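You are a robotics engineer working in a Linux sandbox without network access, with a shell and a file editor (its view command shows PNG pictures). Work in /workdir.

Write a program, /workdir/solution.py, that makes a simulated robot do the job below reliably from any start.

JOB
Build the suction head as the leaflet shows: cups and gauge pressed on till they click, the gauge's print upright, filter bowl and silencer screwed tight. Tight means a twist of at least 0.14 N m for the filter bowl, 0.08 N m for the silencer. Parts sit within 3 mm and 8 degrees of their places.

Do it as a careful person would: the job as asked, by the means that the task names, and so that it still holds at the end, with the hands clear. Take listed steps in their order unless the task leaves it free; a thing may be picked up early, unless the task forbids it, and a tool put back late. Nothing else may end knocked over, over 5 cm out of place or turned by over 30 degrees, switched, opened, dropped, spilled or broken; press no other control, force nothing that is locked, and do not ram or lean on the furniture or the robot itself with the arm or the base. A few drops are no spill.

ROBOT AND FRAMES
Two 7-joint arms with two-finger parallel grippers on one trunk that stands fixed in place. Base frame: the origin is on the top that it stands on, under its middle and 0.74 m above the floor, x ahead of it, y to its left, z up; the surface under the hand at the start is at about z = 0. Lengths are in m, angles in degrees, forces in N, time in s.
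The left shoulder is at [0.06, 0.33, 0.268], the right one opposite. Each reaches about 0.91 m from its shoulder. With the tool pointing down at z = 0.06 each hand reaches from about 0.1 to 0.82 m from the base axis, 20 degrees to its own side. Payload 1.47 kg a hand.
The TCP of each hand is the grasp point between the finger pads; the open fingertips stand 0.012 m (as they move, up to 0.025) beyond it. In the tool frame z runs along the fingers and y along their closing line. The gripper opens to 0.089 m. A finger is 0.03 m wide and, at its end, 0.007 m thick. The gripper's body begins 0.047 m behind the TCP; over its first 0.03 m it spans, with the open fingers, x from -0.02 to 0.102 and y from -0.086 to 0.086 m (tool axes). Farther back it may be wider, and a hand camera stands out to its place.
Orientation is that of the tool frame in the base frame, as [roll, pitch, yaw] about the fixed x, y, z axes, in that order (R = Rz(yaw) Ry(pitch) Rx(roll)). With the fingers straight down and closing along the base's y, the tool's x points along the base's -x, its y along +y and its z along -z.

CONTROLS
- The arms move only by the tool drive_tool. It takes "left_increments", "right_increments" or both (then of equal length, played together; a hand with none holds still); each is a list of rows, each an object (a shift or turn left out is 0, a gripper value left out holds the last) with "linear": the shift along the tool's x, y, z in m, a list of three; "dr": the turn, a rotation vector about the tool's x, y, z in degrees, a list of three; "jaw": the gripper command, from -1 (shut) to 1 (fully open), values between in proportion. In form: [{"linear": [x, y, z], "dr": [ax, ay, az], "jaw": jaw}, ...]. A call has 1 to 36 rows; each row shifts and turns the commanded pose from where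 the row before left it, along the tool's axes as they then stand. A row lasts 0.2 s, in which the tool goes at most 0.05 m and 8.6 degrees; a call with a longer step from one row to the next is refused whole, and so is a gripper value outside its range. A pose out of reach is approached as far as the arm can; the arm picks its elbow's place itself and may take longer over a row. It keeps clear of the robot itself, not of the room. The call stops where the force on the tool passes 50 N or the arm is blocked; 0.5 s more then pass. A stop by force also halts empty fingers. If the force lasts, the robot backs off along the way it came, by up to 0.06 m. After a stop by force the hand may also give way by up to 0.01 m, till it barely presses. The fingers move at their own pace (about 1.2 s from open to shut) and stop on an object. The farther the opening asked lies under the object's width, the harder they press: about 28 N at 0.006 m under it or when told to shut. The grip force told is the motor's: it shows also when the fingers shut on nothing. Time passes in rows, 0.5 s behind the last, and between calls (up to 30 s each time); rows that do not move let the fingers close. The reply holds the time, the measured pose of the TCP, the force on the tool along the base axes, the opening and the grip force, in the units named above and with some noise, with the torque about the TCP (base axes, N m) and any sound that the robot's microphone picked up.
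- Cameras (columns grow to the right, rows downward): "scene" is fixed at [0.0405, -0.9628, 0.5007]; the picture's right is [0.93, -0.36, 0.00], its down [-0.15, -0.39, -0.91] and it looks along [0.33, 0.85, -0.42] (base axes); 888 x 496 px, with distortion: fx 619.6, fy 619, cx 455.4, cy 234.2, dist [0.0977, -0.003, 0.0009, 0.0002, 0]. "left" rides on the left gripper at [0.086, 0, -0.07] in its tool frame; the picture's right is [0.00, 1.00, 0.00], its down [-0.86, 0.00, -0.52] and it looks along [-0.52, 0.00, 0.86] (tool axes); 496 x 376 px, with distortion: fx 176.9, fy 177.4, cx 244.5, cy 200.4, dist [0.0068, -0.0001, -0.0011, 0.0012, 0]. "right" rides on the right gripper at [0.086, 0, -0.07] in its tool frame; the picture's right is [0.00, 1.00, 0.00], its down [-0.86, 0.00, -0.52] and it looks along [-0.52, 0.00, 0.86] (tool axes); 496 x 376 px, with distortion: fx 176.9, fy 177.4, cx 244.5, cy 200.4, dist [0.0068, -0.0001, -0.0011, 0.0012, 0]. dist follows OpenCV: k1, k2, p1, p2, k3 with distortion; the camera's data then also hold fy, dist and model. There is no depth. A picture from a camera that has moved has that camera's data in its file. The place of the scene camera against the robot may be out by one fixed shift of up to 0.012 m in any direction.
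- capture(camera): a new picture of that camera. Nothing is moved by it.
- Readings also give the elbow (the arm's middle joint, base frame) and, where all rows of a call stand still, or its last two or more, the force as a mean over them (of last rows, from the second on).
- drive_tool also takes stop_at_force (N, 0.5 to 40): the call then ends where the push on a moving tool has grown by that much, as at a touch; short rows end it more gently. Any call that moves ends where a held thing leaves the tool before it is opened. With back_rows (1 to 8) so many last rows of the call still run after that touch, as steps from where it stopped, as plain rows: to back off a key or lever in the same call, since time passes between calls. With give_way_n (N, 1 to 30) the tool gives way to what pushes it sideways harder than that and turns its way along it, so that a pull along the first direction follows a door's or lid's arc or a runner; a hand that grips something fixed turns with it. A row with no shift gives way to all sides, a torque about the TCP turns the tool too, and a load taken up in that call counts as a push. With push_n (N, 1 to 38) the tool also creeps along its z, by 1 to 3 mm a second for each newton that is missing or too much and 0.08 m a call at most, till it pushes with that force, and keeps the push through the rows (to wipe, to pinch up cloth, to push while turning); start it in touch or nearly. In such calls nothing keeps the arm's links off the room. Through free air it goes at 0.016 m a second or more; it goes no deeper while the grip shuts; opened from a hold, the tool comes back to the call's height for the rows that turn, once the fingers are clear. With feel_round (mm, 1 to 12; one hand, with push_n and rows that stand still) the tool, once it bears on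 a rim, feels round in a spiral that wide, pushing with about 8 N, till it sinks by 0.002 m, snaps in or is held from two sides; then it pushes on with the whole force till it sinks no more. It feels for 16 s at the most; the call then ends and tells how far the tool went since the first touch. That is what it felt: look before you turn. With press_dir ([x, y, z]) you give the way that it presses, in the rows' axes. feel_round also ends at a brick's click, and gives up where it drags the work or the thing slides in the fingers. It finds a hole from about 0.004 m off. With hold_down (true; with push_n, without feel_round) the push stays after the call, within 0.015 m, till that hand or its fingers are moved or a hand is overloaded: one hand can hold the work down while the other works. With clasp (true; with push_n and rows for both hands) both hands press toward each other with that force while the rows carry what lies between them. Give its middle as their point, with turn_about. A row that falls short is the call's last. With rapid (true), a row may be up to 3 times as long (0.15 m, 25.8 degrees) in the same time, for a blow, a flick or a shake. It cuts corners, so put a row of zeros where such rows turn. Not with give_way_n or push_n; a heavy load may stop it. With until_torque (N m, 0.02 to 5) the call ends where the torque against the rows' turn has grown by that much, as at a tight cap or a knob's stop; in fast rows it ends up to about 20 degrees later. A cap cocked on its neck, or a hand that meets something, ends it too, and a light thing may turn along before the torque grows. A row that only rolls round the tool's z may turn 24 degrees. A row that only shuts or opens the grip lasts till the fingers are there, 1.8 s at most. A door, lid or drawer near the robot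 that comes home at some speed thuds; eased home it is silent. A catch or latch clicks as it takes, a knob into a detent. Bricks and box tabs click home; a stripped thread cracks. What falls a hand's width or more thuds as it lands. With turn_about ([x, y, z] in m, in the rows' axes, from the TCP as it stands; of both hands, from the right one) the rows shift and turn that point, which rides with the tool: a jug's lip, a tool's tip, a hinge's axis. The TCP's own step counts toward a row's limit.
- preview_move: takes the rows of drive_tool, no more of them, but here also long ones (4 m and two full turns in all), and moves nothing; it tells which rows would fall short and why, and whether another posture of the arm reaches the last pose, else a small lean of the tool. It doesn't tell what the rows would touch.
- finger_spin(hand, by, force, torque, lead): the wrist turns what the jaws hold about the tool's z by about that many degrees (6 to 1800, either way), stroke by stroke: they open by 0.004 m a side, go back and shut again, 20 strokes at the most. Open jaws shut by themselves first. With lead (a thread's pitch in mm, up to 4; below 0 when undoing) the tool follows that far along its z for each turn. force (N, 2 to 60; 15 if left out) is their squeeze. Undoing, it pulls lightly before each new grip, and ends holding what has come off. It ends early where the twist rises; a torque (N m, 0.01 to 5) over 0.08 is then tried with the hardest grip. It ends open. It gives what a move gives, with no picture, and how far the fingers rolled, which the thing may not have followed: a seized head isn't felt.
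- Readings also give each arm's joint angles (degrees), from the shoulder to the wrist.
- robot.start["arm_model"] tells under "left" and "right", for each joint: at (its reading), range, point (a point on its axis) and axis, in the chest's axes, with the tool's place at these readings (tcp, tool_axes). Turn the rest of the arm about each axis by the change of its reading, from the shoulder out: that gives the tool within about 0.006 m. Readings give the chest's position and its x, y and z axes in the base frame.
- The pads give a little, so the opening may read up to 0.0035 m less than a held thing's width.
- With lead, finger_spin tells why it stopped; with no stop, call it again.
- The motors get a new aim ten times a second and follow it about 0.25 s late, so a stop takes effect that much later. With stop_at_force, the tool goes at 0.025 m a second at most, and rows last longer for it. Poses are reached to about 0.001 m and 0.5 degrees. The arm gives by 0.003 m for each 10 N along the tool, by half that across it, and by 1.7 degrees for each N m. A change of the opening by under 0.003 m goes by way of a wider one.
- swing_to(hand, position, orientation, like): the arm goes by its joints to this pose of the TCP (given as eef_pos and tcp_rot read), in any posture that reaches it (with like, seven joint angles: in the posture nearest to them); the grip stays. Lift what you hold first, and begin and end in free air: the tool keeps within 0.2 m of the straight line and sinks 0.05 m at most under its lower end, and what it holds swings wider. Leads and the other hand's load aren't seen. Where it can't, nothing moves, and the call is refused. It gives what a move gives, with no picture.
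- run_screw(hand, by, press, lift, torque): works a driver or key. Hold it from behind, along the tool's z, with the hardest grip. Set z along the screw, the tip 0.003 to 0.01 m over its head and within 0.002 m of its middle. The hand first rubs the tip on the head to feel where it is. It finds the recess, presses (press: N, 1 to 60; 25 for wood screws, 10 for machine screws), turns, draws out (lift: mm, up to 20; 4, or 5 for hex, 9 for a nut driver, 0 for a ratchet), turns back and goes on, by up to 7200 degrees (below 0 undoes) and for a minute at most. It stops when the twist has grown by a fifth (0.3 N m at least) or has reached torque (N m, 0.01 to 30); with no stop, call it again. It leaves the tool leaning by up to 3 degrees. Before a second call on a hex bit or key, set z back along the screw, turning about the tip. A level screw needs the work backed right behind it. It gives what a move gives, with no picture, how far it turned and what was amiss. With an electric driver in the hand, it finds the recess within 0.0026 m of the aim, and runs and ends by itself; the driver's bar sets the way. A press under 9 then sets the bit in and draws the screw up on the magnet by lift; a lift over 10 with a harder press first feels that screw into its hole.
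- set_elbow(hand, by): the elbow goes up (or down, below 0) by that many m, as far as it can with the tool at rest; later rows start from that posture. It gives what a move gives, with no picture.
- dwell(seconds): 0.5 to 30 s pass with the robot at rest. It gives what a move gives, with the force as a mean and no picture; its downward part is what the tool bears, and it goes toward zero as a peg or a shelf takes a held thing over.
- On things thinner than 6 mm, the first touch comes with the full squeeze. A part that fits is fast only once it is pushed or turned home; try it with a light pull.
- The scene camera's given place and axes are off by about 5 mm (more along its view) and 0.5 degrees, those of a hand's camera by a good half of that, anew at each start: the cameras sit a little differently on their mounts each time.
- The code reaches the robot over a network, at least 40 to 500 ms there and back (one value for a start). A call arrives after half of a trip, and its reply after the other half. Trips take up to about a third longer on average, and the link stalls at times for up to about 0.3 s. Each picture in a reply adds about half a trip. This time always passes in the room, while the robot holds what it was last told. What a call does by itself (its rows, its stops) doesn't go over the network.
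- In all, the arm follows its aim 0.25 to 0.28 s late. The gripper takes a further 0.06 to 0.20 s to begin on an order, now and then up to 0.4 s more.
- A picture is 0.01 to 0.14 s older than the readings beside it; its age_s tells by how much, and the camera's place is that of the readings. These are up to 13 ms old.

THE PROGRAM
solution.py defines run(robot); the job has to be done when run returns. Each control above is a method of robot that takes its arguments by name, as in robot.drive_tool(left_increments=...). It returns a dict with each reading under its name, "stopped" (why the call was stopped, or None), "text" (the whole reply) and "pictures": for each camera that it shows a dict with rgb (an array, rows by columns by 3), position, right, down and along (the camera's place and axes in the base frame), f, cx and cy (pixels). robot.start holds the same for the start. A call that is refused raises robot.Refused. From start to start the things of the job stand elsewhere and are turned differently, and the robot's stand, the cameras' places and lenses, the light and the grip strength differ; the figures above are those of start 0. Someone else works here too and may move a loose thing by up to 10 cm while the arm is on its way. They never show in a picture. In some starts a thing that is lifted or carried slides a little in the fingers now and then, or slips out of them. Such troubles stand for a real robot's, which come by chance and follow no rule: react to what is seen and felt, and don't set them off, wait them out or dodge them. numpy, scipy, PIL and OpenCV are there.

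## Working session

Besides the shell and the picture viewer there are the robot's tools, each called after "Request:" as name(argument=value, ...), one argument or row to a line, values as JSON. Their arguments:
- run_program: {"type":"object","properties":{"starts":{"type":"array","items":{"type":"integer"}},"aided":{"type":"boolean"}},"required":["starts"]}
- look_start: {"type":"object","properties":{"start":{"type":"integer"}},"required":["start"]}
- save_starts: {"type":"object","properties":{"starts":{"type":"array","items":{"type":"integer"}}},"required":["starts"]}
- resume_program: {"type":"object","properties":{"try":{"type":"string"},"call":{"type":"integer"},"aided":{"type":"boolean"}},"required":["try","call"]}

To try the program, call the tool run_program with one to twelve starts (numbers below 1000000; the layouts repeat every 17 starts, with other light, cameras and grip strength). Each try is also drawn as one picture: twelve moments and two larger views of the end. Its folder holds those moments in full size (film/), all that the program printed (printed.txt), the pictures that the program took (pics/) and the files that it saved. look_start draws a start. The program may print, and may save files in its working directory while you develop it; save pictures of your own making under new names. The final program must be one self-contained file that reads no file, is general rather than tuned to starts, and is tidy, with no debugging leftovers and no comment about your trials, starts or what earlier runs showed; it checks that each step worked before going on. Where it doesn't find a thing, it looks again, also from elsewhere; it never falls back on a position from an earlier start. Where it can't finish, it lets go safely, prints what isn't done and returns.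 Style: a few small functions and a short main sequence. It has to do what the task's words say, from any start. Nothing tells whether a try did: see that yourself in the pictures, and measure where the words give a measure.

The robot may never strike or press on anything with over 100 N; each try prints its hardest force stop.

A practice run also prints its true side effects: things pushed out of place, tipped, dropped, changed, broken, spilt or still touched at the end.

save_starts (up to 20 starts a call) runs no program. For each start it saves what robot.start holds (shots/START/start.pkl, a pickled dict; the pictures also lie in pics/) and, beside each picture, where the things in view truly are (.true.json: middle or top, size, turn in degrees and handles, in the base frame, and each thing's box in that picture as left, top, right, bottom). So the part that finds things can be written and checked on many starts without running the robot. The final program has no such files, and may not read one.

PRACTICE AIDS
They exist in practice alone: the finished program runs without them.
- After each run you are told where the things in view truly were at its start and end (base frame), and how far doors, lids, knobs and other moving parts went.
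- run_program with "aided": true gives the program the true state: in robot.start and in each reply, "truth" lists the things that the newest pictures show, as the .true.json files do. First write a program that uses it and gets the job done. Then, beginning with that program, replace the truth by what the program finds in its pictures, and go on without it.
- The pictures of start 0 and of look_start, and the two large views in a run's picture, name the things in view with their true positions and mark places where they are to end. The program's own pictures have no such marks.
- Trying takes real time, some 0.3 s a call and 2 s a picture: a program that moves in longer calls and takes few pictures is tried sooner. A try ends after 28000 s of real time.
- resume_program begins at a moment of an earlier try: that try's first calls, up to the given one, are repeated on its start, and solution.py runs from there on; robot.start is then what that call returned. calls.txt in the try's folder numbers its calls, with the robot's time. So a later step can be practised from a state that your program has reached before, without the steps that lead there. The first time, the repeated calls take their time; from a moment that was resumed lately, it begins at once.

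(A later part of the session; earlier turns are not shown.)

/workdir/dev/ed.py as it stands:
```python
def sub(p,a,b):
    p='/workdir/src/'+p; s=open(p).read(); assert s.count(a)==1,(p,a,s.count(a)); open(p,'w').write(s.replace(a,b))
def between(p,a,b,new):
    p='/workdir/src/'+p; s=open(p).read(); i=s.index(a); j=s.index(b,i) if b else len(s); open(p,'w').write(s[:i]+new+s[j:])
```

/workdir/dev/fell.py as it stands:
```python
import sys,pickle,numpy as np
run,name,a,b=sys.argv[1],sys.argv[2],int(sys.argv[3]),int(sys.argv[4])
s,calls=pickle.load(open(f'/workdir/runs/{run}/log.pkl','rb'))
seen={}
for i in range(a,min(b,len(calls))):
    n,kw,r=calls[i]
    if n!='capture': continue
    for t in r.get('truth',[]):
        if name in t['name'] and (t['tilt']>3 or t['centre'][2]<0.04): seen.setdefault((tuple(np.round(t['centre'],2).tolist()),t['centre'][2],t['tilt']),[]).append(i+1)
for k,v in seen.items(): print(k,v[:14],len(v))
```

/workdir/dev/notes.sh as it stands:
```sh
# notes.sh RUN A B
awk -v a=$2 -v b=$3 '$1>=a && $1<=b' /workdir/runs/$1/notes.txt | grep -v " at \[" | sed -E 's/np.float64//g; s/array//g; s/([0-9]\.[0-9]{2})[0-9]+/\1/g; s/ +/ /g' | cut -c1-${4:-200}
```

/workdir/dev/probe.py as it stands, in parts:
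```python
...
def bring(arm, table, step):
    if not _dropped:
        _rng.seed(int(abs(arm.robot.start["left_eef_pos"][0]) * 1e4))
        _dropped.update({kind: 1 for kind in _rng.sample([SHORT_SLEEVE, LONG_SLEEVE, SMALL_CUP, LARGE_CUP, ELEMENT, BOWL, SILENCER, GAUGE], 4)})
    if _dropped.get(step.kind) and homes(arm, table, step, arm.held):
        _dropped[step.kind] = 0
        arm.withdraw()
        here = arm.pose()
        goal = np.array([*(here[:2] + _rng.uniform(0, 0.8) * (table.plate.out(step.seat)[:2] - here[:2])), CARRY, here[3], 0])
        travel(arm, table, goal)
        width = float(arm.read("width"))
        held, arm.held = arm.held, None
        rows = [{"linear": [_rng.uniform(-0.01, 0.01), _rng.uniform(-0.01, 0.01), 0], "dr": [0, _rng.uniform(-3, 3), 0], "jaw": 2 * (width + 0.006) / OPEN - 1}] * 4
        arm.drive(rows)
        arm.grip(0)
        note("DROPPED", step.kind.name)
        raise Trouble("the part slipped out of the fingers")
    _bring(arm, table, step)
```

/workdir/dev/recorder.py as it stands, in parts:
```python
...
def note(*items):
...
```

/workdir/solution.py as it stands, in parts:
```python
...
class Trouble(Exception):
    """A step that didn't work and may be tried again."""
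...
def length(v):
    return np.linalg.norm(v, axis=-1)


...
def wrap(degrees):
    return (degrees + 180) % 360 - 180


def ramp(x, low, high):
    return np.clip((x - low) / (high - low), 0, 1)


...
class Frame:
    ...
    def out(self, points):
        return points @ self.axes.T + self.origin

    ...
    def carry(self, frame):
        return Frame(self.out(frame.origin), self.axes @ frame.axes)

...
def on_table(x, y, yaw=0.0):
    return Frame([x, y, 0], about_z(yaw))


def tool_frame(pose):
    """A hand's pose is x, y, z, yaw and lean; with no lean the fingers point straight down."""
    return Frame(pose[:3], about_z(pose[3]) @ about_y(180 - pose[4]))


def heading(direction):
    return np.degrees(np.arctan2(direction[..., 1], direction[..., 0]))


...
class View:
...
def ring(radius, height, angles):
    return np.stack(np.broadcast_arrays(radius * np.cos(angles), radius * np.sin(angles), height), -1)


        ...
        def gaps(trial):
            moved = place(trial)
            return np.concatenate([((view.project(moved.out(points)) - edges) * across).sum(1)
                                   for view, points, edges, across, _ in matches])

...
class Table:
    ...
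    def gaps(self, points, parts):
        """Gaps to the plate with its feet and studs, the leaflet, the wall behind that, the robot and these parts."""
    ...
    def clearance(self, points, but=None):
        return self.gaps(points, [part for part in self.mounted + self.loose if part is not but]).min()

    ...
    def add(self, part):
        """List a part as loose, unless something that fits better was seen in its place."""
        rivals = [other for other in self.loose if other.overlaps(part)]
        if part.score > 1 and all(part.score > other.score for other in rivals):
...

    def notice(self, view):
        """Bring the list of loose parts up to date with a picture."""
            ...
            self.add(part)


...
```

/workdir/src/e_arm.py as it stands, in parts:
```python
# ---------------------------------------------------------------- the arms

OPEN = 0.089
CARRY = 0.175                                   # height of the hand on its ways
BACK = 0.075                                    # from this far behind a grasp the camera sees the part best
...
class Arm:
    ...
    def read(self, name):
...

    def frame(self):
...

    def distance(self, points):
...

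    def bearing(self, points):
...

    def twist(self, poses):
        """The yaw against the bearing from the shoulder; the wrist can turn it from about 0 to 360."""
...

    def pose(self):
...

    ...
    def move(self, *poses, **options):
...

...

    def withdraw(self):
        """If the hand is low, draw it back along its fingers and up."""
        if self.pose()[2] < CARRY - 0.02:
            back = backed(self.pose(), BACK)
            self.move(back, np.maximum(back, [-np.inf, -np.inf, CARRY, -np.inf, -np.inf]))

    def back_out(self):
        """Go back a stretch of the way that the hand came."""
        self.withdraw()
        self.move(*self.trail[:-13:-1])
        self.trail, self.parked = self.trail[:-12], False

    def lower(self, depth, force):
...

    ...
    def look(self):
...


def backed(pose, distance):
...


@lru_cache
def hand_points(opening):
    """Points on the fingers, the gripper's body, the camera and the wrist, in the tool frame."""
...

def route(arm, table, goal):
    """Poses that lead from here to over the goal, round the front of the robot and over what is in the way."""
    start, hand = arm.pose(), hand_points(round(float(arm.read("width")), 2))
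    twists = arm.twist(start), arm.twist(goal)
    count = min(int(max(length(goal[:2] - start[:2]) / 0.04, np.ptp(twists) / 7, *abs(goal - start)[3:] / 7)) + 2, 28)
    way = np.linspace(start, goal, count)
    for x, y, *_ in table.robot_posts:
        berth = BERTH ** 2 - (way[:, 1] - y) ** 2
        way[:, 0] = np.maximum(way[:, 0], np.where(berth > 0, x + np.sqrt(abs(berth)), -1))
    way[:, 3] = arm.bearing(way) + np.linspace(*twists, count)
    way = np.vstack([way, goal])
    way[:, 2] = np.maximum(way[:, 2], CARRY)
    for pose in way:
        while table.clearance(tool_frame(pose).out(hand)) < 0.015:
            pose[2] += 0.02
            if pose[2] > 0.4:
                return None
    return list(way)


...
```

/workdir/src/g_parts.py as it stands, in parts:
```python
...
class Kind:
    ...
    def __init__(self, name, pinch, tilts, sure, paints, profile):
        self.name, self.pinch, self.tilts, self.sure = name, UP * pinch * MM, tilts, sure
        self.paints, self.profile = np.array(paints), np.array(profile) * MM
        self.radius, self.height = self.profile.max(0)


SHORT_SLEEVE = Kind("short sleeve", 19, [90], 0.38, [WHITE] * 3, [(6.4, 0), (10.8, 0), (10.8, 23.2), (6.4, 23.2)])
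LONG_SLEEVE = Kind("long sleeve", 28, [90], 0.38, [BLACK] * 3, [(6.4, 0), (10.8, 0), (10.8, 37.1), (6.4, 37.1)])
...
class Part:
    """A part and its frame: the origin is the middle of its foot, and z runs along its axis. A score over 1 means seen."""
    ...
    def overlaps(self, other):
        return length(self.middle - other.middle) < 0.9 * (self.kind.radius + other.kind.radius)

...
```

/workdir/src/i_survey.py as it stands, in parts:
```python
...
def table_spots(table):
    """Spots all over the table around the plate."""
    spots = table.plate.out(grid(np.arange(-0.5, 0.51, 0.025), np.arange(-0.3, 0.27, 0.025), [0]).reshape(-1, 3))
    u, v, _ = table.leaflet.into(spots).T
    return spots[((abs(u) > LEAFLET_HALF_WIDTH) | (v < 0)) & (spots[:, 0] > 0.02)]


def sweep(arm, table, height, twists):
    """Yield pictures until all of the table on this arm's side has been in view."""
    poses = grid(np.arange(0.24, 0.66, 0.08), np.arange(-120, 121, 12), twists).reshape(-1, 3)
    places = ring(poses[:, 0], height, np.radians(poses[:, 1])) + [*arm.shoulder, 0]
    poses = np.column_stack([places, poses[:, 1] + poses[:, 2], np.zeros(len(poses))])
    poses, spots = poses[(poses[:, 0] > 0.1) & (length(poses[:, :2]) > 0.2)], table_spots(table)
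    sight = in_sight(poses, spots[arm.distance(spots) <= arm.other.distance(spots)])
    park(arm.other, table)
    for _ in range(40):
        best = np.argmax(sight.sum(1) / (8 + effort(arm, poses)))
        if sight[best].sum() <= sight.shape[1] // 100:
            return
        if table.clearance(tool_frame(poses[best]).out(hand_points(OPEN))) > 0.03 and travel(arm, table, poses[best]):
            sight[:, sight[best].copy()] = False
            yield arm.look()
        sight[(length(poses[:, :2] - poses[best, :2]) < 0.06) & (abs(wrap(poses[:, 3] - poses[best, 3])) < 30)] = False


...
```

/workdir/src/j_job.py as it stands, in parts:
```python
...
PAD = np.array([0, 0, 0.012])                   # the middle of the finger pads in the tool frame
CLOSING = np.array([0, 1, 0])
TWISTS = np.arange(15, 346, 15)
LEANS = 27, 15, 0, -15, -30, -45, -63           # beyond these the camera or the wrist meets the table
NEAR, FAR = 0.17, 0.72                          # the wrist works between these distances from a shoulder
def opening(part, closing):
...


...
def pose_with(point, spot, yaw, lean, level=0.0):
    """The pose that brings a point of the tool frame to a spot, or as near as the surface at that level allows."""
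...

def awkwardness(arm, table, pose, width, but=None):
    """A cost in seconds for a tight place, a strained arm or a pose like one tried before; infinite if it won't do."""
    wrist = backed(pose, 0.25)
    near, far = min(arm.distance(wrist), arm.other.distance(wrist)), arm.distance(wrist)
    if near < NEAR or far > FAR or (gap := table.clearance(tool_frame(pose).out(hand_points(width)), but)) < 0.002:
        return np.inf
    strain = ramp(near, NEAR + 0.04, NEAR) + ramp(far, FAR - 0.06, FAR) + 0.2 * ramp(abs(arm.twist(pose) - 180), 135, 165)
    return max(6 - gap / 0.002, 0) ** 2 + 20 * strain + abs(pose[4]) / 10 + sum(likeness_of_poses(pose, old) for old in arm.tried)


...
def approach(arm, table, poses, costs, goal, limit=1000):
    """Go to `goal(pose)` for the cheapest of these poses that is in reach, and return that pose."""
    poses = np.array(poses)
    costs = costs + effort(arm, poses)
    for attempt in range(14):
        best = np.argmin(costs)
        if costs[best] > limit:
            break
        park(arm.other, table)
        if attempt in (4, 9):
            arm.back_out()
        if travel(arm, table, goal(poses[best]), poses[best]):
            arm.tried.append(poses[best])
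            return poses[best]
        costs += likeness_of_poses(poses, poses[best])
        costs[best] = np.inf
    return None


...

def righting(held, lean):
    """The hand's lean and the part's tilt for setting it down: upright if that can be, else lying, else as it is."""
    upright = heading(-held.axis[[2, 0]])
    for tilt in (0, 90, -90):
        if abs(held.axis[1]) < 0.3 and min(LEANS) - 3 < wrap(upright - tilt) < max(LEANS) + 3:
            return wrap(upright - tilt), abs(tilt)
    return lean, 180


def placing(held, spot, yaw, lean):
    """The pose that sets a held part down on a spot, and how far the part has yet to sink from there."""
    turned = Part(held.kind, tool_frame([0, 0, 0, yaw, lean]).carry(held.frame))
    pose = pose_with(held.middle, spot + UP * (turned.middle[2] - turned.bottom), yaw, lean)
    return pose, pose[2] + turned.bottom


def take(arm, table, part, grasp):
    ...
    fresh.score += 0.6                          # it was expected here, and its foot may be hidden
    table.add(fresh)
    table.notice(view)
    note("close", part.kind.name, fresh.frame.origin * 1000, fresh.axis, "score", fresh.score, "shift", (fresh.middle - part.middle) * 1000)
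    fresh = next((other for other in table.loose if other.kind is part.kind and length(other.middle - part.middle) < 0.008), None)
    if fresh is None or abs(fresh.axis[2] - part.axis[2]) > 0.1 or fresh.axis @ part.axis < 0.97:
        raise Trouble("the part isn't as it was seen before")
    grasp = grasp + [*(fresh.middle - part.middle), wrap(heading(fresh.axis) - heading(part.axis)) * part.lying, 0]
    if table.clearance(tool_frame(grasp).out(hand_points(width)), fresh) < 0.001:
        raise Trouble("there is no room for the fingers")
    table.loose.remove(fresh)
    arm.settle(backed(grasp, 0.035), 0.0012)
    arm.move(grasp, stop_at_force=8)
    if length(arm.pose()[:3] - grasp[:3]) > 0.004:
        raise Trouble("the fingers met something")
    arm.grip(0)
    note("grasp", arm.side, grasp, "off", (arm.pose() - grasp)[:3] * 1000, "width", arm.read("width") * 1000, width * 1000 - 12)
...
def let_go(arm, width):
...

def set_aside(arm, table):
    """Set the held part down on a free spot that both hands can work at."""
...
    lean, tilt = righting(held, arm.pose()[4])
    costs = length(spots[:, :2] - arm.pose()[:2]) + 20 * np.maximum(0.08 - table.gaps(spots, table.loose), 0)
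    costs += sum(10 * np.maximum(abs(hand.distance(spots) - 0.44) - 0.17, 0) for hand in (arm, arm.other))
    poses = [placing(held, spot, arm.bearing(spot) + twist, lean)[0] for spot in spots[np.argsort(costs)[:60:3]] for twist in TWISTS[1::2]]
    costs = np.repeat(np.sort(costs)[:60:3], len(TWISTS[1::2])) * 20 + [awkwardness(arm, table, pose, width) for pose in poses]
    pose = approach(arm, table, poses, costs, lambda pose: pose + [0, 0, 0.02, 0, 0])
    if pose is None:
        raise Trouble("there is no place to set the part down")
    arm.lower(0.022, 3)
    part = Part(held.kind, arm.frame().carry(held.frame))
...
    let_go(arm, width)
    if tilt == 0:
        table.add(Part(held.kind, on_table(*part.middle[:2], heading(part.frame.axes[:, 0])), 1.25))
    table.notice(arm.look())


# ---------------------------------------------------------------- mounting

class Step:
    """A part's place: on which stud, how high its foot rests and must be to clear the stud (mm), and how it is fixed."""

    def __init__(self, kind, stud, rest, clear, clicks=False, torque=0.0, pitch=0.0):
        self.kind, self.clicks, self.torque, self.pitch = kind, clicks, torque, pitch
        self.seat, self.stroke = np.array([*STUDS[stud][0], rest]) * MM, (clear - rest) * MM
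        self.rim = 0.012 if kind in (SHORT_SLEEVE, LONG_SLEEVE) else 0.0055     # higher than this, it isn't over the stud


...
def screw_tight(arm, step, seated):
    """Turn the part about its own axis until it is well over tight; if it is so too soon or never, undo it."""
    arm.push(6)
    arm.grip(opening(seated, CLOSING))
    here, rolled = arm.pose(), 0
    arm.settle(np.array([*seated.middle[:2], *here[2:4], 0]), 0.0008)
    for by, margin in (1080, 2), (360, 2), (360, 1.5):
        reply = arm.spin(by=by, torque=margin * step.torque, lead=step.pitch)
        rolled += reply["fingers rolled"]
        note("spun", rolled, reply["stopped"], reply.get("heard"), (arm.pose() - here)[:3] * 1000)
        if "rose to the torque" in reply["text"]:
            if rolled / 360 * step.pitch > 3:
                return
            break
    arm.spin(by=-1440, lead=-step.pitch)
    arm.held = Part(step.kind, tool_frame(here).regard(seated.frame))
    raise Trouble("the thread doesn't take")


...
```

```bash
cd /workdir/dev; python - <<'E'
from ed import *
p='e_arm.py'
between(p,"    def withdraw(self):","    def back_out",'''    def withdraw(self):
        if self.pose()[2] < CARRY - 0.02:
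            self.move(*way_up(self.pose()))

''')
sub(p,'''@lru_cache
def hand_points''','''def way_up(pose):
    """Back along the fingers, then up to the height of the ways."""
    x, y, z, yaw, lean = back = backed(pose, BACK)
    return back, np.array([x, y, max(z, CARRY), yaw, lean])


@lru_cache
def hand_points''')
sub(p,'''def route(arm''','''def hand_at(pose, opening=OPEN):
    """Points on the hand in this pose, and on the forearm's end, which may hang well under the wrist."""
    forearm = backed(pose, 0.26)[:3] + ring(0.075, -0.12, np.arange(12) * np.pi / 6)
    return np.vstack([tool_frame(pose).out(hand_points(opening)), forearm[forearm[:, 2] < 0.12]])


def route(arm''')
sub(p,'''start, hand = arm.pose(), hand_points(round(float(arm.read("width")), 2))''','''start, opening = arm.pose(), round(float(arm.read("width")), 2)''')
sub(p,"table.clearance(tool_frame(pose).out(hand)) < 0.015","table.clearance(hand_at(pose, opening)) < 0.015")
p='i_survey.py'
sub(p,"table.clearance(tool_frame(poses[best]).out(hand_points(OPEN)))","table.clearance(hand_at(poses[best]))")
sub(p,"spots[:, 0] > 0.02","spots[:, 0] > -0.02")
p='g_parts.py'
sub(p,"< 0.9 * (self.kind.radius","< 0.75 * (self.kind.radius")
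sub(p,"""        self.radius, self.height = self.profile.max(0)
""","""        self.radius, self.height = self.profile.max(0)
        self.tube = profile[-1][0] > 0          # it may be mounted either way up
""")
p='j_job.py'
sub(p,"table.clearance(tool_frame(pose).out(hand_points(width)), but)","table.clearance(hand_at(pose, width), but)")
sub(p,"table.clearance(tool_frame(grasp).out(hand_points(width)), fresh)","table.clearance(hand_at(grasp, width), fresh)")
sub(p,"""    strain = ramp(near, NEAR + 0.04, NEAR) + ramp(far, FAR - 0.06, FAR) + 0.2 * ramp(abs(arm.twist(pose) - 180), 135, 165)
""","""    wound = abs(arm.twist(pose) - 180)
    strain = ramp(near, NEAR + 0.04, NEAR) + ramp(far, FAR - 0.06, FAR) + 0.2 * ramp(wound, 135, 165)
    strain += 3 * ramp(pose[4], -30, -60) * ramp(wound, 45, 120)
""")
sub(p,"goal(poses[best]), poses[best]):","goal(poses[best]), poses[best], *way_up(poses[best])):")
between(p,"def righting","def placing",'''def righting(held, lean):
    """The hand's lean and the part's tilt for setting it down: upright if that can be, else lying, else as it is."""
    upright = heading(-held.axis[[2, 0]])
    for tilt in (0, 180, 90, -90) if held.kind.tube else (0, 90, -90):
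        if abs(held.axis[1]) < 0.3 and min(LEANS) - 3 < wrap(upright - tilt) < max(LEANS) + 3:
            return wrap(upright - tilt), tilt % 180
    return lean, 180


''')
between(p,"def set_aside","# ------------------------------------------------",'''def set_aside(arm, table):
    """Set the held part down on a free spot where both hands can take it, or where this one can right it."""
    def cost(pose):
        part = Part(held.kind, tool_frame(pose).carry(held.frame))
        yaw = arm.bearing(pose) + 90 + (heading(part.axis) - arm.bearing(pose) - 90) % 180
        next_grasps = [pose_with(PAD, part.middle, yaw, lean) for lean in (min(LEANS), max(LEANS)) if tilt]
        return awkwardness(arm, table, pose, width) + sum(min(awkwardness(arm, table, grasp, width), 40) for grasp in next_grasps)

    held, spots, width = arm.held, table_spots(table), opening(arm.held, CLOSING)
    lean, tilt = righting(held, arm.pose()[4])
    costs = length(spots[:, :2] - arm.pose()[:2]) + 20 * np.maximum(0.08 - table.gaps(spots, table.loose), 0)
    costs += sum(10 * np.maximum(abs(hand.distance(spots) - 0.44) - 0.17, 0) for hand in (arm, arm.other)[:1 if tilt else 2])
    choices = list(product(np.argsort(costs)[:120:4], TWISTS[1::2]))
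    poses = [placing(held, spots[k], arm.bearing(spots[k]) + twist, lean)[0] for k, twist in choices]
    costs = [20 * costs[k] + cost(pose) for (k, _), pose in zip(choices, poses)]
    if approach(arm, table, poses, costs, lambda pose: pose + [0, 0, 0.02, 0, 0]) is None:
        raise Trouble("there is no place to set the part down")
    arm.lower(0.022, 3)
    part = Part(held.kind, arm.frame().carry(held.frame))
    note("aside", arm.pose(), "tilt", tilt, "bottom", part.bottom * 1000)
    let_go(arm, width)
    if tilt == 0:
        table.add(Part(held.kind, on_table(*part.middle[:2], heading(part.frame.axes[:, 0])), 1.25))
    table.notice(arm.look())


''')
sub(p,"(1080, 2), (360, 2), (360, 1.5)","(1080, 2.5), (360, 2.5), (360, 1.7)")
sub(p,"0.012 if kind in (SHORT_SLEEVE, LONG_SLEEVE) else 0.0055","max(0.0055, 0.3 * self.stroke * kind.tube)")
E
sed -i 's/_rng.uniform(0, 0.8)/_rng.uniform(0, 0.4)/; s/\* 1e4))/* 1e4) + 1)/' probe.py; cd ..; cat src/[a-z]_*.py dev/probe.py dev/recorder.py > solution.py; python -c "import solution"; sed -n '/^def fetch/,/^def home_cost/p' src/j_job.py
```

```text
def fetch(arms, table, step):
    """Take a part for this step, if possible so that the hand can mount it, or else so that it can right it."""
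    @lru_cache
    def mounting(arm, *home):
        return awkwardness(arm, table, np.array(home), width)

    def cost(arm, grasp):
        held = Part(part.kind, tool_frame(grasp).regard(part.frame))
        lean, tilt = righting(held, grasp[4])
        aside = 30 + tilt / 2 + placing(held, np.zeros(3), 0, lean)[1] / MM
        onward = min([aside] + [mounting(arm, *home.round(3)) for home in homes(arm, table, step, held)])
        return onward + awkwardness(arm, table, grasp, opening(held, CLOSING), part) + abs(held.middle[0]) / 0.002 * (not part.lying)

    part = find(arms, table, step.kind)
    width = round(2 * part.kind.radius + 0.012, 3)
    choices = [(arm, poses := list(grasps(arm, part)), np.array([cost(arm, pose) for pose in poses])) for arm in arms]
    for arm, poses, costs in sorted(choices, key=lambda choice: choice[2].min() + 10 * choice[0].parked):
        note("plan", arm.side, part.middle * 1000, part.axis, np.round(costs.min(), 1), "of", [np.round(c[2].min(), 1) for c in choices])
        if (grasp := approach(arm, table, poses, costs, lambda pose: backed(pose, BACK))) is not None:
            take(arm, table, part, grasp)
            return arm
    table.loose.remove(part)
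    raise Trouble("no hand can get at the part")


def home_cost(arm, table, home):
```

Request:
run_program(
  starts=[5,6,12,3,9,14],
  aided=true,
)

```text
start 5: the program ran to its end; ended at 1264 s after 650 calls; force stops 0; side effects: none; picture: runs/014_start5/film.png
truly, at the start (base frame, m): long spacer sleeve middle [0.43, 0.177, 0.019], turned 69.0 degrees; long spacer sleeve middle [0.349, 0.344, 0.019], turned -37.0 degrees; short spacer sleeve middle [0.275, 0.278, 0.012], turned -148.0 degrees; short spacer sleeve middle [0.153, 0.092, 0.012], turned 50.0 degrees; long spacer sleeve middle [0.219, 0.269, 0.019], turned -88.0 degrees; long spacer sleeve middle [0.358, 0.221, 0.019], turned -26.0 degrees; filter element middle [0.122, 0.214, 0.017], turned -5.0 degrees; large suction cup middle [0.072, 0.114, 0.015], turned -31.0 degrees; large suction cup middle [0.103, -0.144, 0.015], turned 82.0 degrees; large suction cup middle [0.385, 0.09, 0.015], turned 104.0 degrees; large suction cup middle [0.269, -0.285, 0.015], turned 99.0 degrees; small suction cup middle [0.242, -0.128, 0.015], turned -27.0 degrees; small suction cup middle [0.396, -0.021, 0.015], turned -93.0 degrees; filter bowl middle [0.105, 0.42, 0.026], turned -142.0 degrees; silencer middle [0.152, -0.192, 0.023], turned 73.0 degrees; vacuum gauge middle [0.443, -0.236, 0.015], turned -89.0 degrees
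truly, at the end (base frame, m): 
The suction head is built.

start 6: the program ran to its end; ended at 1253 s after 632 calls; force stops 0; side effects: none; picture: runs/014_start6/film.png
truly, at the start (base frame, m): long spacer sleeve middle [0.416, 0.025, 0.019], turned 172.0 degrees; long spacer sleeve middle [0.307, 0.113, 0.019], turned -110.0 degrees; short spacer sleeve middle [0.325, 0.164, 0.012], turned 79.0 degrees; short spacer sleeve middle [0.124, -0.102, 0.012], turned 10.0 degrees; long spacer sleeve middle [0.394, 0.099, 0.019], turned 95.0 degrees; long spacer sleeve middle [0.378, 0.303, 0.019], turned 107.0 degrees; filter element middle [0.411, 0.163, 0.017], turned -36.0 degrees; large suction cup middle [0.524, -0.306, 0.015], turned 178.0 degrees; large suction cup middle [0.274, -0.261, 0.015], turned -153.0 degrees; large suction cup middle [0.185, -0.107, 0.015], turned -14.0 degrees; large suction cup middle [0.041, -0.207, 0.015], turned 2.0 degrees; small suction cup middle [0.229, -0.515, 0.015], turned -2.0 degrees; small suction cup middle [0.084, -0.031, 0.015], turned 162.0 degrees; filter bowl middle [0.115, 0.117, 0.026], turned -77.0 degrees; silencer middle [0.37, -0.062, 0.023], turned 30.0 degrees; vacuum gauge middle [0.328, -0.384, 0.015], turned 123.0 degrees
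truly, at the end (base frame, m): long spacer sleeve middle [0.306, 0.052, 0.053], turned -159.0 degrees; long spacer sleeve middle [0.235, 0.052, 0.053], turned -99.0 degrees; short spacer sleeve middle [0.235, -0.015, 0.046], turned 107.0 degrees; short spacer sleeve middle [0.305, -0.015, 0.046], turned 36.0 degrees; long spacer sleeve middle [0.305, -0.082, 0.053], turned 60.0 degrees; long spacer sleeve middle [0.235, -0.081, 0.053], turned 45.0 degrees; filter element middle [0.297, -0.152, 0.061], turned -89.0 degrees; large suction cup middle [0.305, -0.082, 0.087], turned -140.0 degrees; large suction cup middle [0.235, 0.052, 0.087], turned -39.0 degrees; large suction cup middle [0.305, 0.052, 0.087], turned -8.0 degrees; large suction cup middle [0.235, -0.082, 0.087], turned -102.0 degrees; small suction cup middle [0.235, -0.015, 0.073], turned 32.0 degrees; small suction cup middle [0.305, -0.015, 0.073], turned 133.0 degrees; filter bowl middle [0.298, -0.152, 0.061], turned 145.0 degrees; silencer middle [0.238, -0.198, 0.057], turned 22.0 degrees; vacuum gauge middle [0.235, -0.14, 0.049], turned -90.0 degrees
The suction head is built.

start 12: the program ran to its end; ended at 382 s after 247 calls; force stops 0; side effects: none; picture: runs/014_start12/film.png
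truly, at the start (base frame, m): long spacer sleeve middle [0.248, 0.066, 0.019], turned -39.0 degrees; long spacer sleeve middle [0.291, -0.079, 0.019], turned -90.0 degrees; short spacer sleeve middle [0.496, 0.24, 0.012], turned -67.0 degrees; short spacer sleeve middle [0.545, 0.247, 0.012], turned 105.0 degrees; long spacer sleeve middle [0.356, 0.222, 0.019], turned -153.0 degrees; long spacer sleeve middle [0.376, 0.173, 0.019], turned -163.0 degrees; filter element middle [0.486, 0.074, 0.017], turned -167.0 degrees; large suction cup middle [0.347, -0.403, 0.015], turned -173.0 degrees; large suction cup middle [0.21, -0.123, 0.015], turned -115.0 degrees; large suction cup middle [0.429, -0.318, 0.015], turned -170.0 degrees; small suction cup middle [0.476, -0.16, 0.015], turned 15.0 degrees; small suction cup middle [0.164, -0.27, 0.015], turned -79.0 degrees; filter bowl middle [0.256, 0.332, 0.026], turned -60.0 degrees; silencer middle [0.213, -0.434, 0.023], turned 109.0 degrees; vacuum gauge middle [0.34, -0.305, 0.015], turned -159.0 degrees; leaflet middle [0.656, -0.008, 0.133], turned -89.0 degrees
truly, at the end (base frame, m): long spacer sleeve middle [0.335, 0.053, 0.053], turned -14.0 degrees; long spacer sleeve middle [0.245, -0.043, 0.01], turned -80.0 degrees; short spacer sleeve middle [0.405, -0.015, 0.046], turned -121.0 degrees; short spacer sleeve middle [0.334, -0.015, 0.046], turned 24.0 degrees; long spacer sleeve middle [0.405, 0.052, 0.053], turned -158.0 degrees; long spacer sleeve middle [0.405, -0.082, 0.053], turned -171.0 degrees; filter element middle [0.486, 0.074, 0.017], turned -167.0 degrees; large suction cup middle [0.347, -0.403, 0.015], turned -173.0 degrees; large suction cup middle [0.119, -0.45, 0.015], turned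 -72.0 degrees; large suction cup middle [0.21, -0.123, 0.015], turned -115.0 degrees; large suction cup middle [0.429, -0.318, 0.015], turned -170.0 degrees; small suction cup middle [0.476, -0.16, 0.015], turned 15.0 degrees; small suction cup middle [0.164, -0.27, 0.015], turned -79.0 degrees; filter bowl middle [0.256, 0.332, 0.026], turned -60.0 degrees; silencer middle [0.213, -0.434, 0.023], turned 109.0 degrees; vacuum gauge middle [0.34, -0.305, 0.015], turned -159.0 degrees
Stopped: the part isn't as it was seen before. Not mounted: long sleeve, small cup, small cup, large cup, large cup, large cup, large cup, filter element, filter bowl, silencer, gauge

start 3: the program ran to its end; ended at 898 s after 451 calls; force stops 0; side effects: none; picture: runs/014_start3/film.png
truly, at the start (base frame, m): long spacer sleeve middle [0.278, 0.234, 0.019], turned -121.0 degrees; long spacer sleeve middle [0.326, 0.31, 0.019], turned 167.0 degrees; short spacer sleeve middle [0.179, 0.29, 0.012], turned -6.0 degrees; short spacer sleeve middle [0.22, 0.052, 0.012], turned -111.0 degrees; long spacer sleeve middle [0.507, 0.069, 0.019], turned 32.0 degrees; long spacer sleeve middle [0.41, 0.27, 0.019], turned 35.0 degrees; filter element middle [0.25, 0.378, 0.017], turned 177.0 degrees; large suction cup middle [0.199, -0.167, 0.015], turned -169.0 degrees; large suction cup middle [0.273, -0.171, 0.015], turned 79.0 degrees; large suction cup middle [0.221, -0.036, 0.015], turned -170.0 degrees; large suction cup middle [0.346, -0.273, 0.015], turned -126.0 degrees; small suction cup middle [0.43, -0.169, 0.015], turned 134.0 degrees; small suction cup middle [0.232, -0.261, 0.015], turned -150.0 degrees; filter bowl middle [0.261, 0.12, 0.026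], turned 38.0 degrees; silencer middle [0.459, 0.01, 0.023], turned 28.0 degrees; vacuum gauge middle [0.473, -0.271, 0.015], turned 100.0 degrees
truly, at the end (base frame, m): long spacer sleeve middle [0.335, 0.151, 0.053], turned -144.0 degrees; long spacer sleeve middle [0.405, 0.017, 0.053], turned 174.0 degrees; short spacer sleeve middle [0.405, 0.085, 0.046], turned -158.0 degrees; long spacer sleeve middle [0.405, 0.152, 0.053], turned 61.0 degrees; filter element middle [0.398, -0.052, 0.061], turned 129.0 degrees; large suction cup middle [0.405, 0.152, 0.087], turned -62.0 degrees; large suction cup middle [0.335, 0.152, 0.087], turned 69.0 degrees; large suction cup middle [0.335, 0.018, 0.087], turned 116.0 degrees; large suction cup middle [0.405, 0.018, 0.087], turned -118.0 degrees; small suction cup middle [0.335, 0.085, 0.073], turned -169.0 degrees; small suction cup middle [0.405, 0.085, 0.073], turned -171.0 degrees; filter bowl middle [0.398, -0.052, 0.061], turned -45.0 degrees; silencer middle [0.338, -0.098, 0.057], turned -5.0 degrees; vacuum gauge middle [0.335, -0.04, 0.049], turned -90.0 degrees; round die middle [0.145, -0.925, 0.017], turned -81.0 degrees
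The suction head is built.

start 9: the program ran to its end; ended at 884 s after 523 calls; force stops 0; side effects: none; picture: runs/014_start9/film.png
truly, at the start (base frame, m): long spacer sleeve middle [0.268, 0.209, 0.019], turned 161.0 degrees; long spacer sleeve middle [0.276, 0.417, 0.019], turned 160.0 degrees; short spacer sleeve middle [0.475, 0.359, 0.012], turned 146.0 degrees; short spacer sleeve middle [0.266, 0.046, 0.012], turned 23.0 degrees; long spacer sleeve middle [0.338, 0.376, 0.019], turned 87.0 degrees; long spacer sleeve middle [0.266, 0.317, 0.019], turned 115.0 degrees; filter element middle [0.477, 0.074, 0.017], turned -3.0 degrees; large suction cup middle [0.17, 0.105, 0.015], turned 130.0 degrees; large suction cup middle [0.383, -0.291, 0.015], turned -170.0 degrees; large suction cup middle [0.106, -0.146, 0.015], turned 54.0 degrees; large suction cup middle [0.417, -0.211, 0.015], turned 77.0 degrees; small suction cup middle [0.512, -0.052, 0.015], turned 163.0 degrees; small suction cup middle [0.498, -0.182, 0.015], turned 45.0 degrees; filter bowl middle [0.606, 0.341, 0.026], turned 165.0 degrees; silencer middle [0.268, -0.206, 0.023], turned -42.0 degrees; vacuum gauge middle [0.425, -0.132, 0.015], turned -93.0 degrees
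truly, at the end (base frame, m): long spacer sleeve middle [0.405, 0.118, 0.053], turned 179.0 degrees; long spacer sleeve middle [0.334, 0.252, 0.053], turned 150.0 degrees; short spacer sleeve middle [0.405, 0.185, 0.046], turned 82.0 degrees; short spacer sleeve middle [0.335, 0.186, 0.046], turned 9.0 degrees; long spacer sleeve middle [0.335, 0.118, 0.053], turned 86.0 degrees; long spacer sleeve middle [0.405, 0.252, 0.053], turned 123.0 degrees; filter element middle [0.398, 0.048, 0.061], turned 17.0 degrees; large suction cup middle [0.405, 0.252, 0.087], turned -133.0 degrees; large suction cup middle [0.335, 0.118, 0.087], turned -179.0 degrees; large suction cup middle [0.335, 0.252, 0.087], turned -163.0 degrees; large suction cup middle [0.405, 0.118, 0.087], turned 148.0 degrees; small suction cup middle [0.405, 0.185, 0.073], turned -179.0 degrees; small suction cup middle [0.335, 0.185, 0.073], turned 127.0 degrees; filter bowl middle [0.398, 0.048, 0.061], turned -31.0 degrees; silencer middle [0.338, 0.002, 0.057], turned -12.0 degrees; vacuum gauge middle [0.335, 0.06, 0.049], turned -89.0 degrees
The suction head is built.

start 14: the program ran to its end; ended at 900 s after 518 calls; force stops 0; side effects: none; picture: runs/014_start14/film.png
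truly, at the start (base frame, m): long spacer sleeve middle [0.196, 0.345, 0.019], turned 116.0 degrees; long spacer sleeve middle [0.346, 0.256, 0.019], turned 45.0 degrees; short spacer sleeve middle [0.327, 0.352, 0.012], turned -115.0 degrees; short spacer sleeve middle [0.472, 0.087, 0.012], turned 38.0 degrees; long spacer sleeve middle [0.372, 0.33, 0.019], turned -11.0 degrees; long spacer sleeve middle [0.499, 0.269, 0.019], turned -66.0 degrees; filter element middle [0.286, 0.26, 0.017], turned 33.0 degrees; large suction cup middle [0.256, 0.095, 0.015], turned -18.0 degrees; large suction cup middle [0.231, -0.35, 0.015], turned -146.0 degrees; large suction cup middle [0.48, -0.126, 0.015], turned 33.0 degrees; small suction cup middle [0.388, -0.246, 0.015], turned -118.0 degrees; filter bowl middle [0.43, 0.206, 0.026], turned -1.0 degrees; vacuum gauge middle [0.449, -0.193, 0.015], turned 67.0 degrees; leaflet middle [0.663, 0.016, 0.133], turned -90.0 degrees
truly, at the end (base frame, m): long spacer sleeve middle [0.334, 0.018, 0.053], turned 115.0 degrees; long spacer sleeve middle [0.405, 0.153, 0.053], turned 14.0 degrees; short spacer sleeve middle [0.335, 0.085, 0.046], turned -116.0 degrees; short spacer sleeve middle [0.405, 0.085, 0.046], turned 92.0 degrees; long spacer sleeve middle [0.335, 0.152, 0.053], turned -73.0 degrees; long spacer sleeve middle [0.405, 0.018, 0.053], turned -56.0 degrees; filter element middle [0.399, -0.051, 0.061], turned 22.0 degrees; large suction cup middle [0.405, 0.152, 0.087], turned 19.0 degrees; large suction cup middle [0.335, 0.152, 0.087], turned 39.0 degrees; large suction cup middle [0.335, 0.018, 0.087], turned -132.0 degrees; large suction cup middle [0.405, 0.018, 0.087], turned 53.0 degrees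; small suction cup middle [0.335, 0.085, 0.073], turned 120.0 degrees; small suction cup middle [0.405, 0.085, 0.073], turned -48.0 degrees; filter bowl middle [0.398, -0.052, 0.061], turned 132.0 degrees; silencer middle [0.338, -0.098, 0.057], turned -128.0 degrees; vacuum gauge middle [0.335, -0.04, 0.049], turned -89.0 degrees
The suction head is built.
```

```bash
cd /workdir; python dev/brief.py 014; python dev/fell.py 014_start12 "long sp" 100 250; sh dev/notes.sh 014_start12 150 200 170 | head -40
```

```text
014_start12 
  60 short sleeve: SLIP@75 
  156 long sleeve: LEFT@166 SLIP@166 CHANGED@170 CHANGED@175 CHANGED@180 CHANGED@185 CHANGED@190 CHANGED@195 CHANGED@201 CHANGED@208 CHANGED@213 CHANGED@218 CHANGED@223 CHANGED@228 CHANGED@233 CHANGED@239 CHANGED@244
014_start14 
  60 short sleeve: SLIP@74 
  110 long sleeve: regrasp@118 aside0/0 MISS@133 
  202 small cup: SLIP@215 search*5 lie80 regrasp@236 REACH@242 aside0/4 
  340 large cup: REACH@352 MET@352 
  389 filter bowl: TWIST filter bowl [0.23, 0.24, 0.27, 0.56, 0.6] 26.5 
  414 silencer: regrasp@422 aside0/-0 SLIP@442 TWIST silencer [0.18, 0.27, 0.25, 0.25, 0.33] 26.8 
  471 gauge: LEFT@479 SLIP@479 lie55 regrasp@488 aside0/8
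014_start3 
  60 short sleeve: SLIP@72 
  88 short sleeve: regrasp@95 aside0/-0 
  215 large cup: SLIP@227 lie71 regrasp@235 aside180/0 lie71 regrasp@249 aside0/2 
  338 filter bowl: SLIP@350 lie90 regrasp@358 aside0/1 TWIST filter bowl [0.21, 0.24, 0.26, 0.31, 0.25] 26.6 
  391 silencer: TWIST silencer [0.11, 0.16, 0.12, 0.12, 0.4] 27.8 
  418 gauge: SLIP@432
014_start5 
  96 long sleeve: SLIP@108 lie90 regrasp@116 aside180/-0 lie90 MET@129 search*2 lie90 regrasp@142 aside0/2 
  214 small cup: SLIP@227 
  244 small cup: lie80 regrasp@251 aside90/0 lie80 regrasp@265 aside0/3 
  357 filter element: regrasp@364 aside0/0 SLIP@383 
  399 filter bowl: REACH@405 regrasp@406 aside0/-0 SLIP@425 lie90 regrasp@433 aside90/-1 lie90 regrasp@447 aside0/1 TWIST filter bowl [0.25, 0.39, 0.69, 0.83, 0.92] 27.8 
  480 silencer: regrasp@495 aside0/-0 LEFT@512 SLIP@512 search*10 lie90 regrasp@549 LEFT@552 SLIP@552 search*3 lie90 CHANGED@563 lie90 regrasp@571 aside90/-0 lie90 regrasp@585 aside90/-0 lie90 regrasp@599 aside0/-0 TWIST silencer [0.17, 0.33, 0.3, 0.25, 0.31] 28.0
014_start6 
  60 short sleeve: SLIP@73 lie90 regrasp@81 aside90/0 lie90 regrasp@96 aside0/0 
  209 small cup: regrasp@216 aside0/-0 
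  259 large cup: regrasp@266 aside0/-0 SLIP@286 lie71 regrasp@294 aside0/-0 
  316 large cup: regrasp@330 aside0/-1 
  420 filter bowl: TWIST filter bowl [0.24, 0.23, 0.31, 0.37, 0.34] 25.4 
  444 silencer: SLIP@457 TWIST silencer [0.15, 0.22, 0.23, 0.24, 0.2] 26.1 
  487 gauge: SLIP@503 lie180 regrasp@511 aside90/-1 search*17 lie90 CHANGED@575 lie90 CHANGED@580 lie90 regrasp@589 aside0/1 regrasp@604 aside0/0
014_start9 
  57 short sleeve: SLIP@71 lie90 regrasp@79 aside0/8 MISS@107 
  138 long sleeve: SLIP@150 
  334 filter bowl: TWIST filter bowl [0.34, 0.59, 0.63, 0.75, 0.75] 24.1 
  362 silencer: SLIP@374 the part doesn't go over its stud@391 aside0/2 TWIST silencer [0.12, 0.15, 0.11, 0.13, 0.23] 23.9 
  425 gauge: SLIP@437 search*10 lie90 regrasp@480 aside90/0 lie90 regrasp@496 aside0/-1
((0.25, 0.07, 0.02), 0.019, 0) [113, 129] 2
((0.29, -0.08, 0.02), 0.019, 0) [113, 129, 143, 160] 4
((0.36, 0.22, 0.02), 0.019, 0) [113] 1
((0.38, 0.17, 0.02), 0.019, 0) [113, 129, 143] 3
((0.24, -0.04, 0.01), 0.01, 90) [170, 175, 180, 185, 190, 195, 201, 208, 213, 218, 223, 228, 233, 239] 15
154 226s at -0.40 [-0.5, 1.1, 1.1]
154 226s at -0.40 [-0.5, 1.1, 1.1]
154 226s at -0.40 [-0.5, 1.1, 1.1]
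156 228s STEP long sleeve [12.0, -35.0, 34.5]
156 228s plan left [290.19, -79.3, 18.55] [0.0, 0.0, 1.0] 3.6 of [(3.6), (3.6)]
160 235s close long sleeve [290.14, -79.6, 0.0] [0.0, 0.0, 1.0] score 2.64 shift [-0.05, -0.30, 0.0]
163 239s grasp left [0.28, -0.08, 0.04, -0.64, 0.0] off [-0.04, 0.22, -1.0] width 20.2 22.0
166 243s STOPPED stopped in row 8 (left hand): the held thing left the tool; the commanded pose is now the measured one False
166 243s HEARD thud, thud
166 243s TROUBLE the part slipped out of the fingers
166 243s plan left [334.57, -81.82, 53.05] [0.0, -0.0, 1.0] 8.6 of [(8.6), (8.7)]
170 247s close long sleeve [335.3, -82.17, 34.5] [0.0, 0.0, 1.0] score 0.70 shift [0.73, -0.35, 0.0]
170 247s TROUBLE the part isn't as it was seen before
170 247s plan left [334.57, -81.82, 53.05] [0.0, -0.0, 1.0] 8.6 of [(8.6), (8.7)]
175 254s close long sleeve [333.81, -81.16, 34.5] [0.0, 0.0, 1.0] score 0.66 shift [-0.76, 0.65, 0.0]
175 254s TROUBLE the part isn't as it was seen before
175 254s plan left [334.57, -81.82, 53.05] [0.0, -0.0, 1.0] 8.9 of [(8.9), (8.7)]
180 261s close long sleeve [335.14, -82.31, 34.5] [0.0, 0.0, 1.0] score 0.68 shift [0.57, -0.49, 0.0]
180 261s TROUBLE the part isn't as it was seen before
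180 261s plan left [334.57, -81.82, 53.05] [0.0, -0.0, 1.0] 9.9 of [(9.9), (8.7)]
185 268s close long sleeve [335.37, -81.52, 34.5] [0.0, 0.0, 1.0] score 0.65 shift [0.79, 0.29, 0.0]
185 268s TROUBLE the part isn't as it was seen before
185 268s plan left [334.57, -81.82, 53.05] [0.0, -0.0, 1.0] 13.1 of [(13.1), (8.7)]
190 274s close long sleeve [333.82, -83.28, 34.5] [0.0, 0.0, 1.0] score 0.63 shift [-0.75, -1.46, 0.0]
190 274s TROUBLE the part isn't as it was seen before
190 274s plan left [334.57, -81.82, 53.05] [0.0, -0.0, 1.0] 14.3 of [(14.3), (8.7)]
195 281s close long sleeve [334.65, -82.6, 34.5] [0.0, 0.0, 1.0] score 0.65 shift [0.07, -0.78, 0.0]
195 281s TROUBLE the part isn't as it was seen before
195 281s plan left [334.57, -81.82, 53.05] [0.0, -0.0, 1.0] 14.3 of [(14.3), (8.7)]
```

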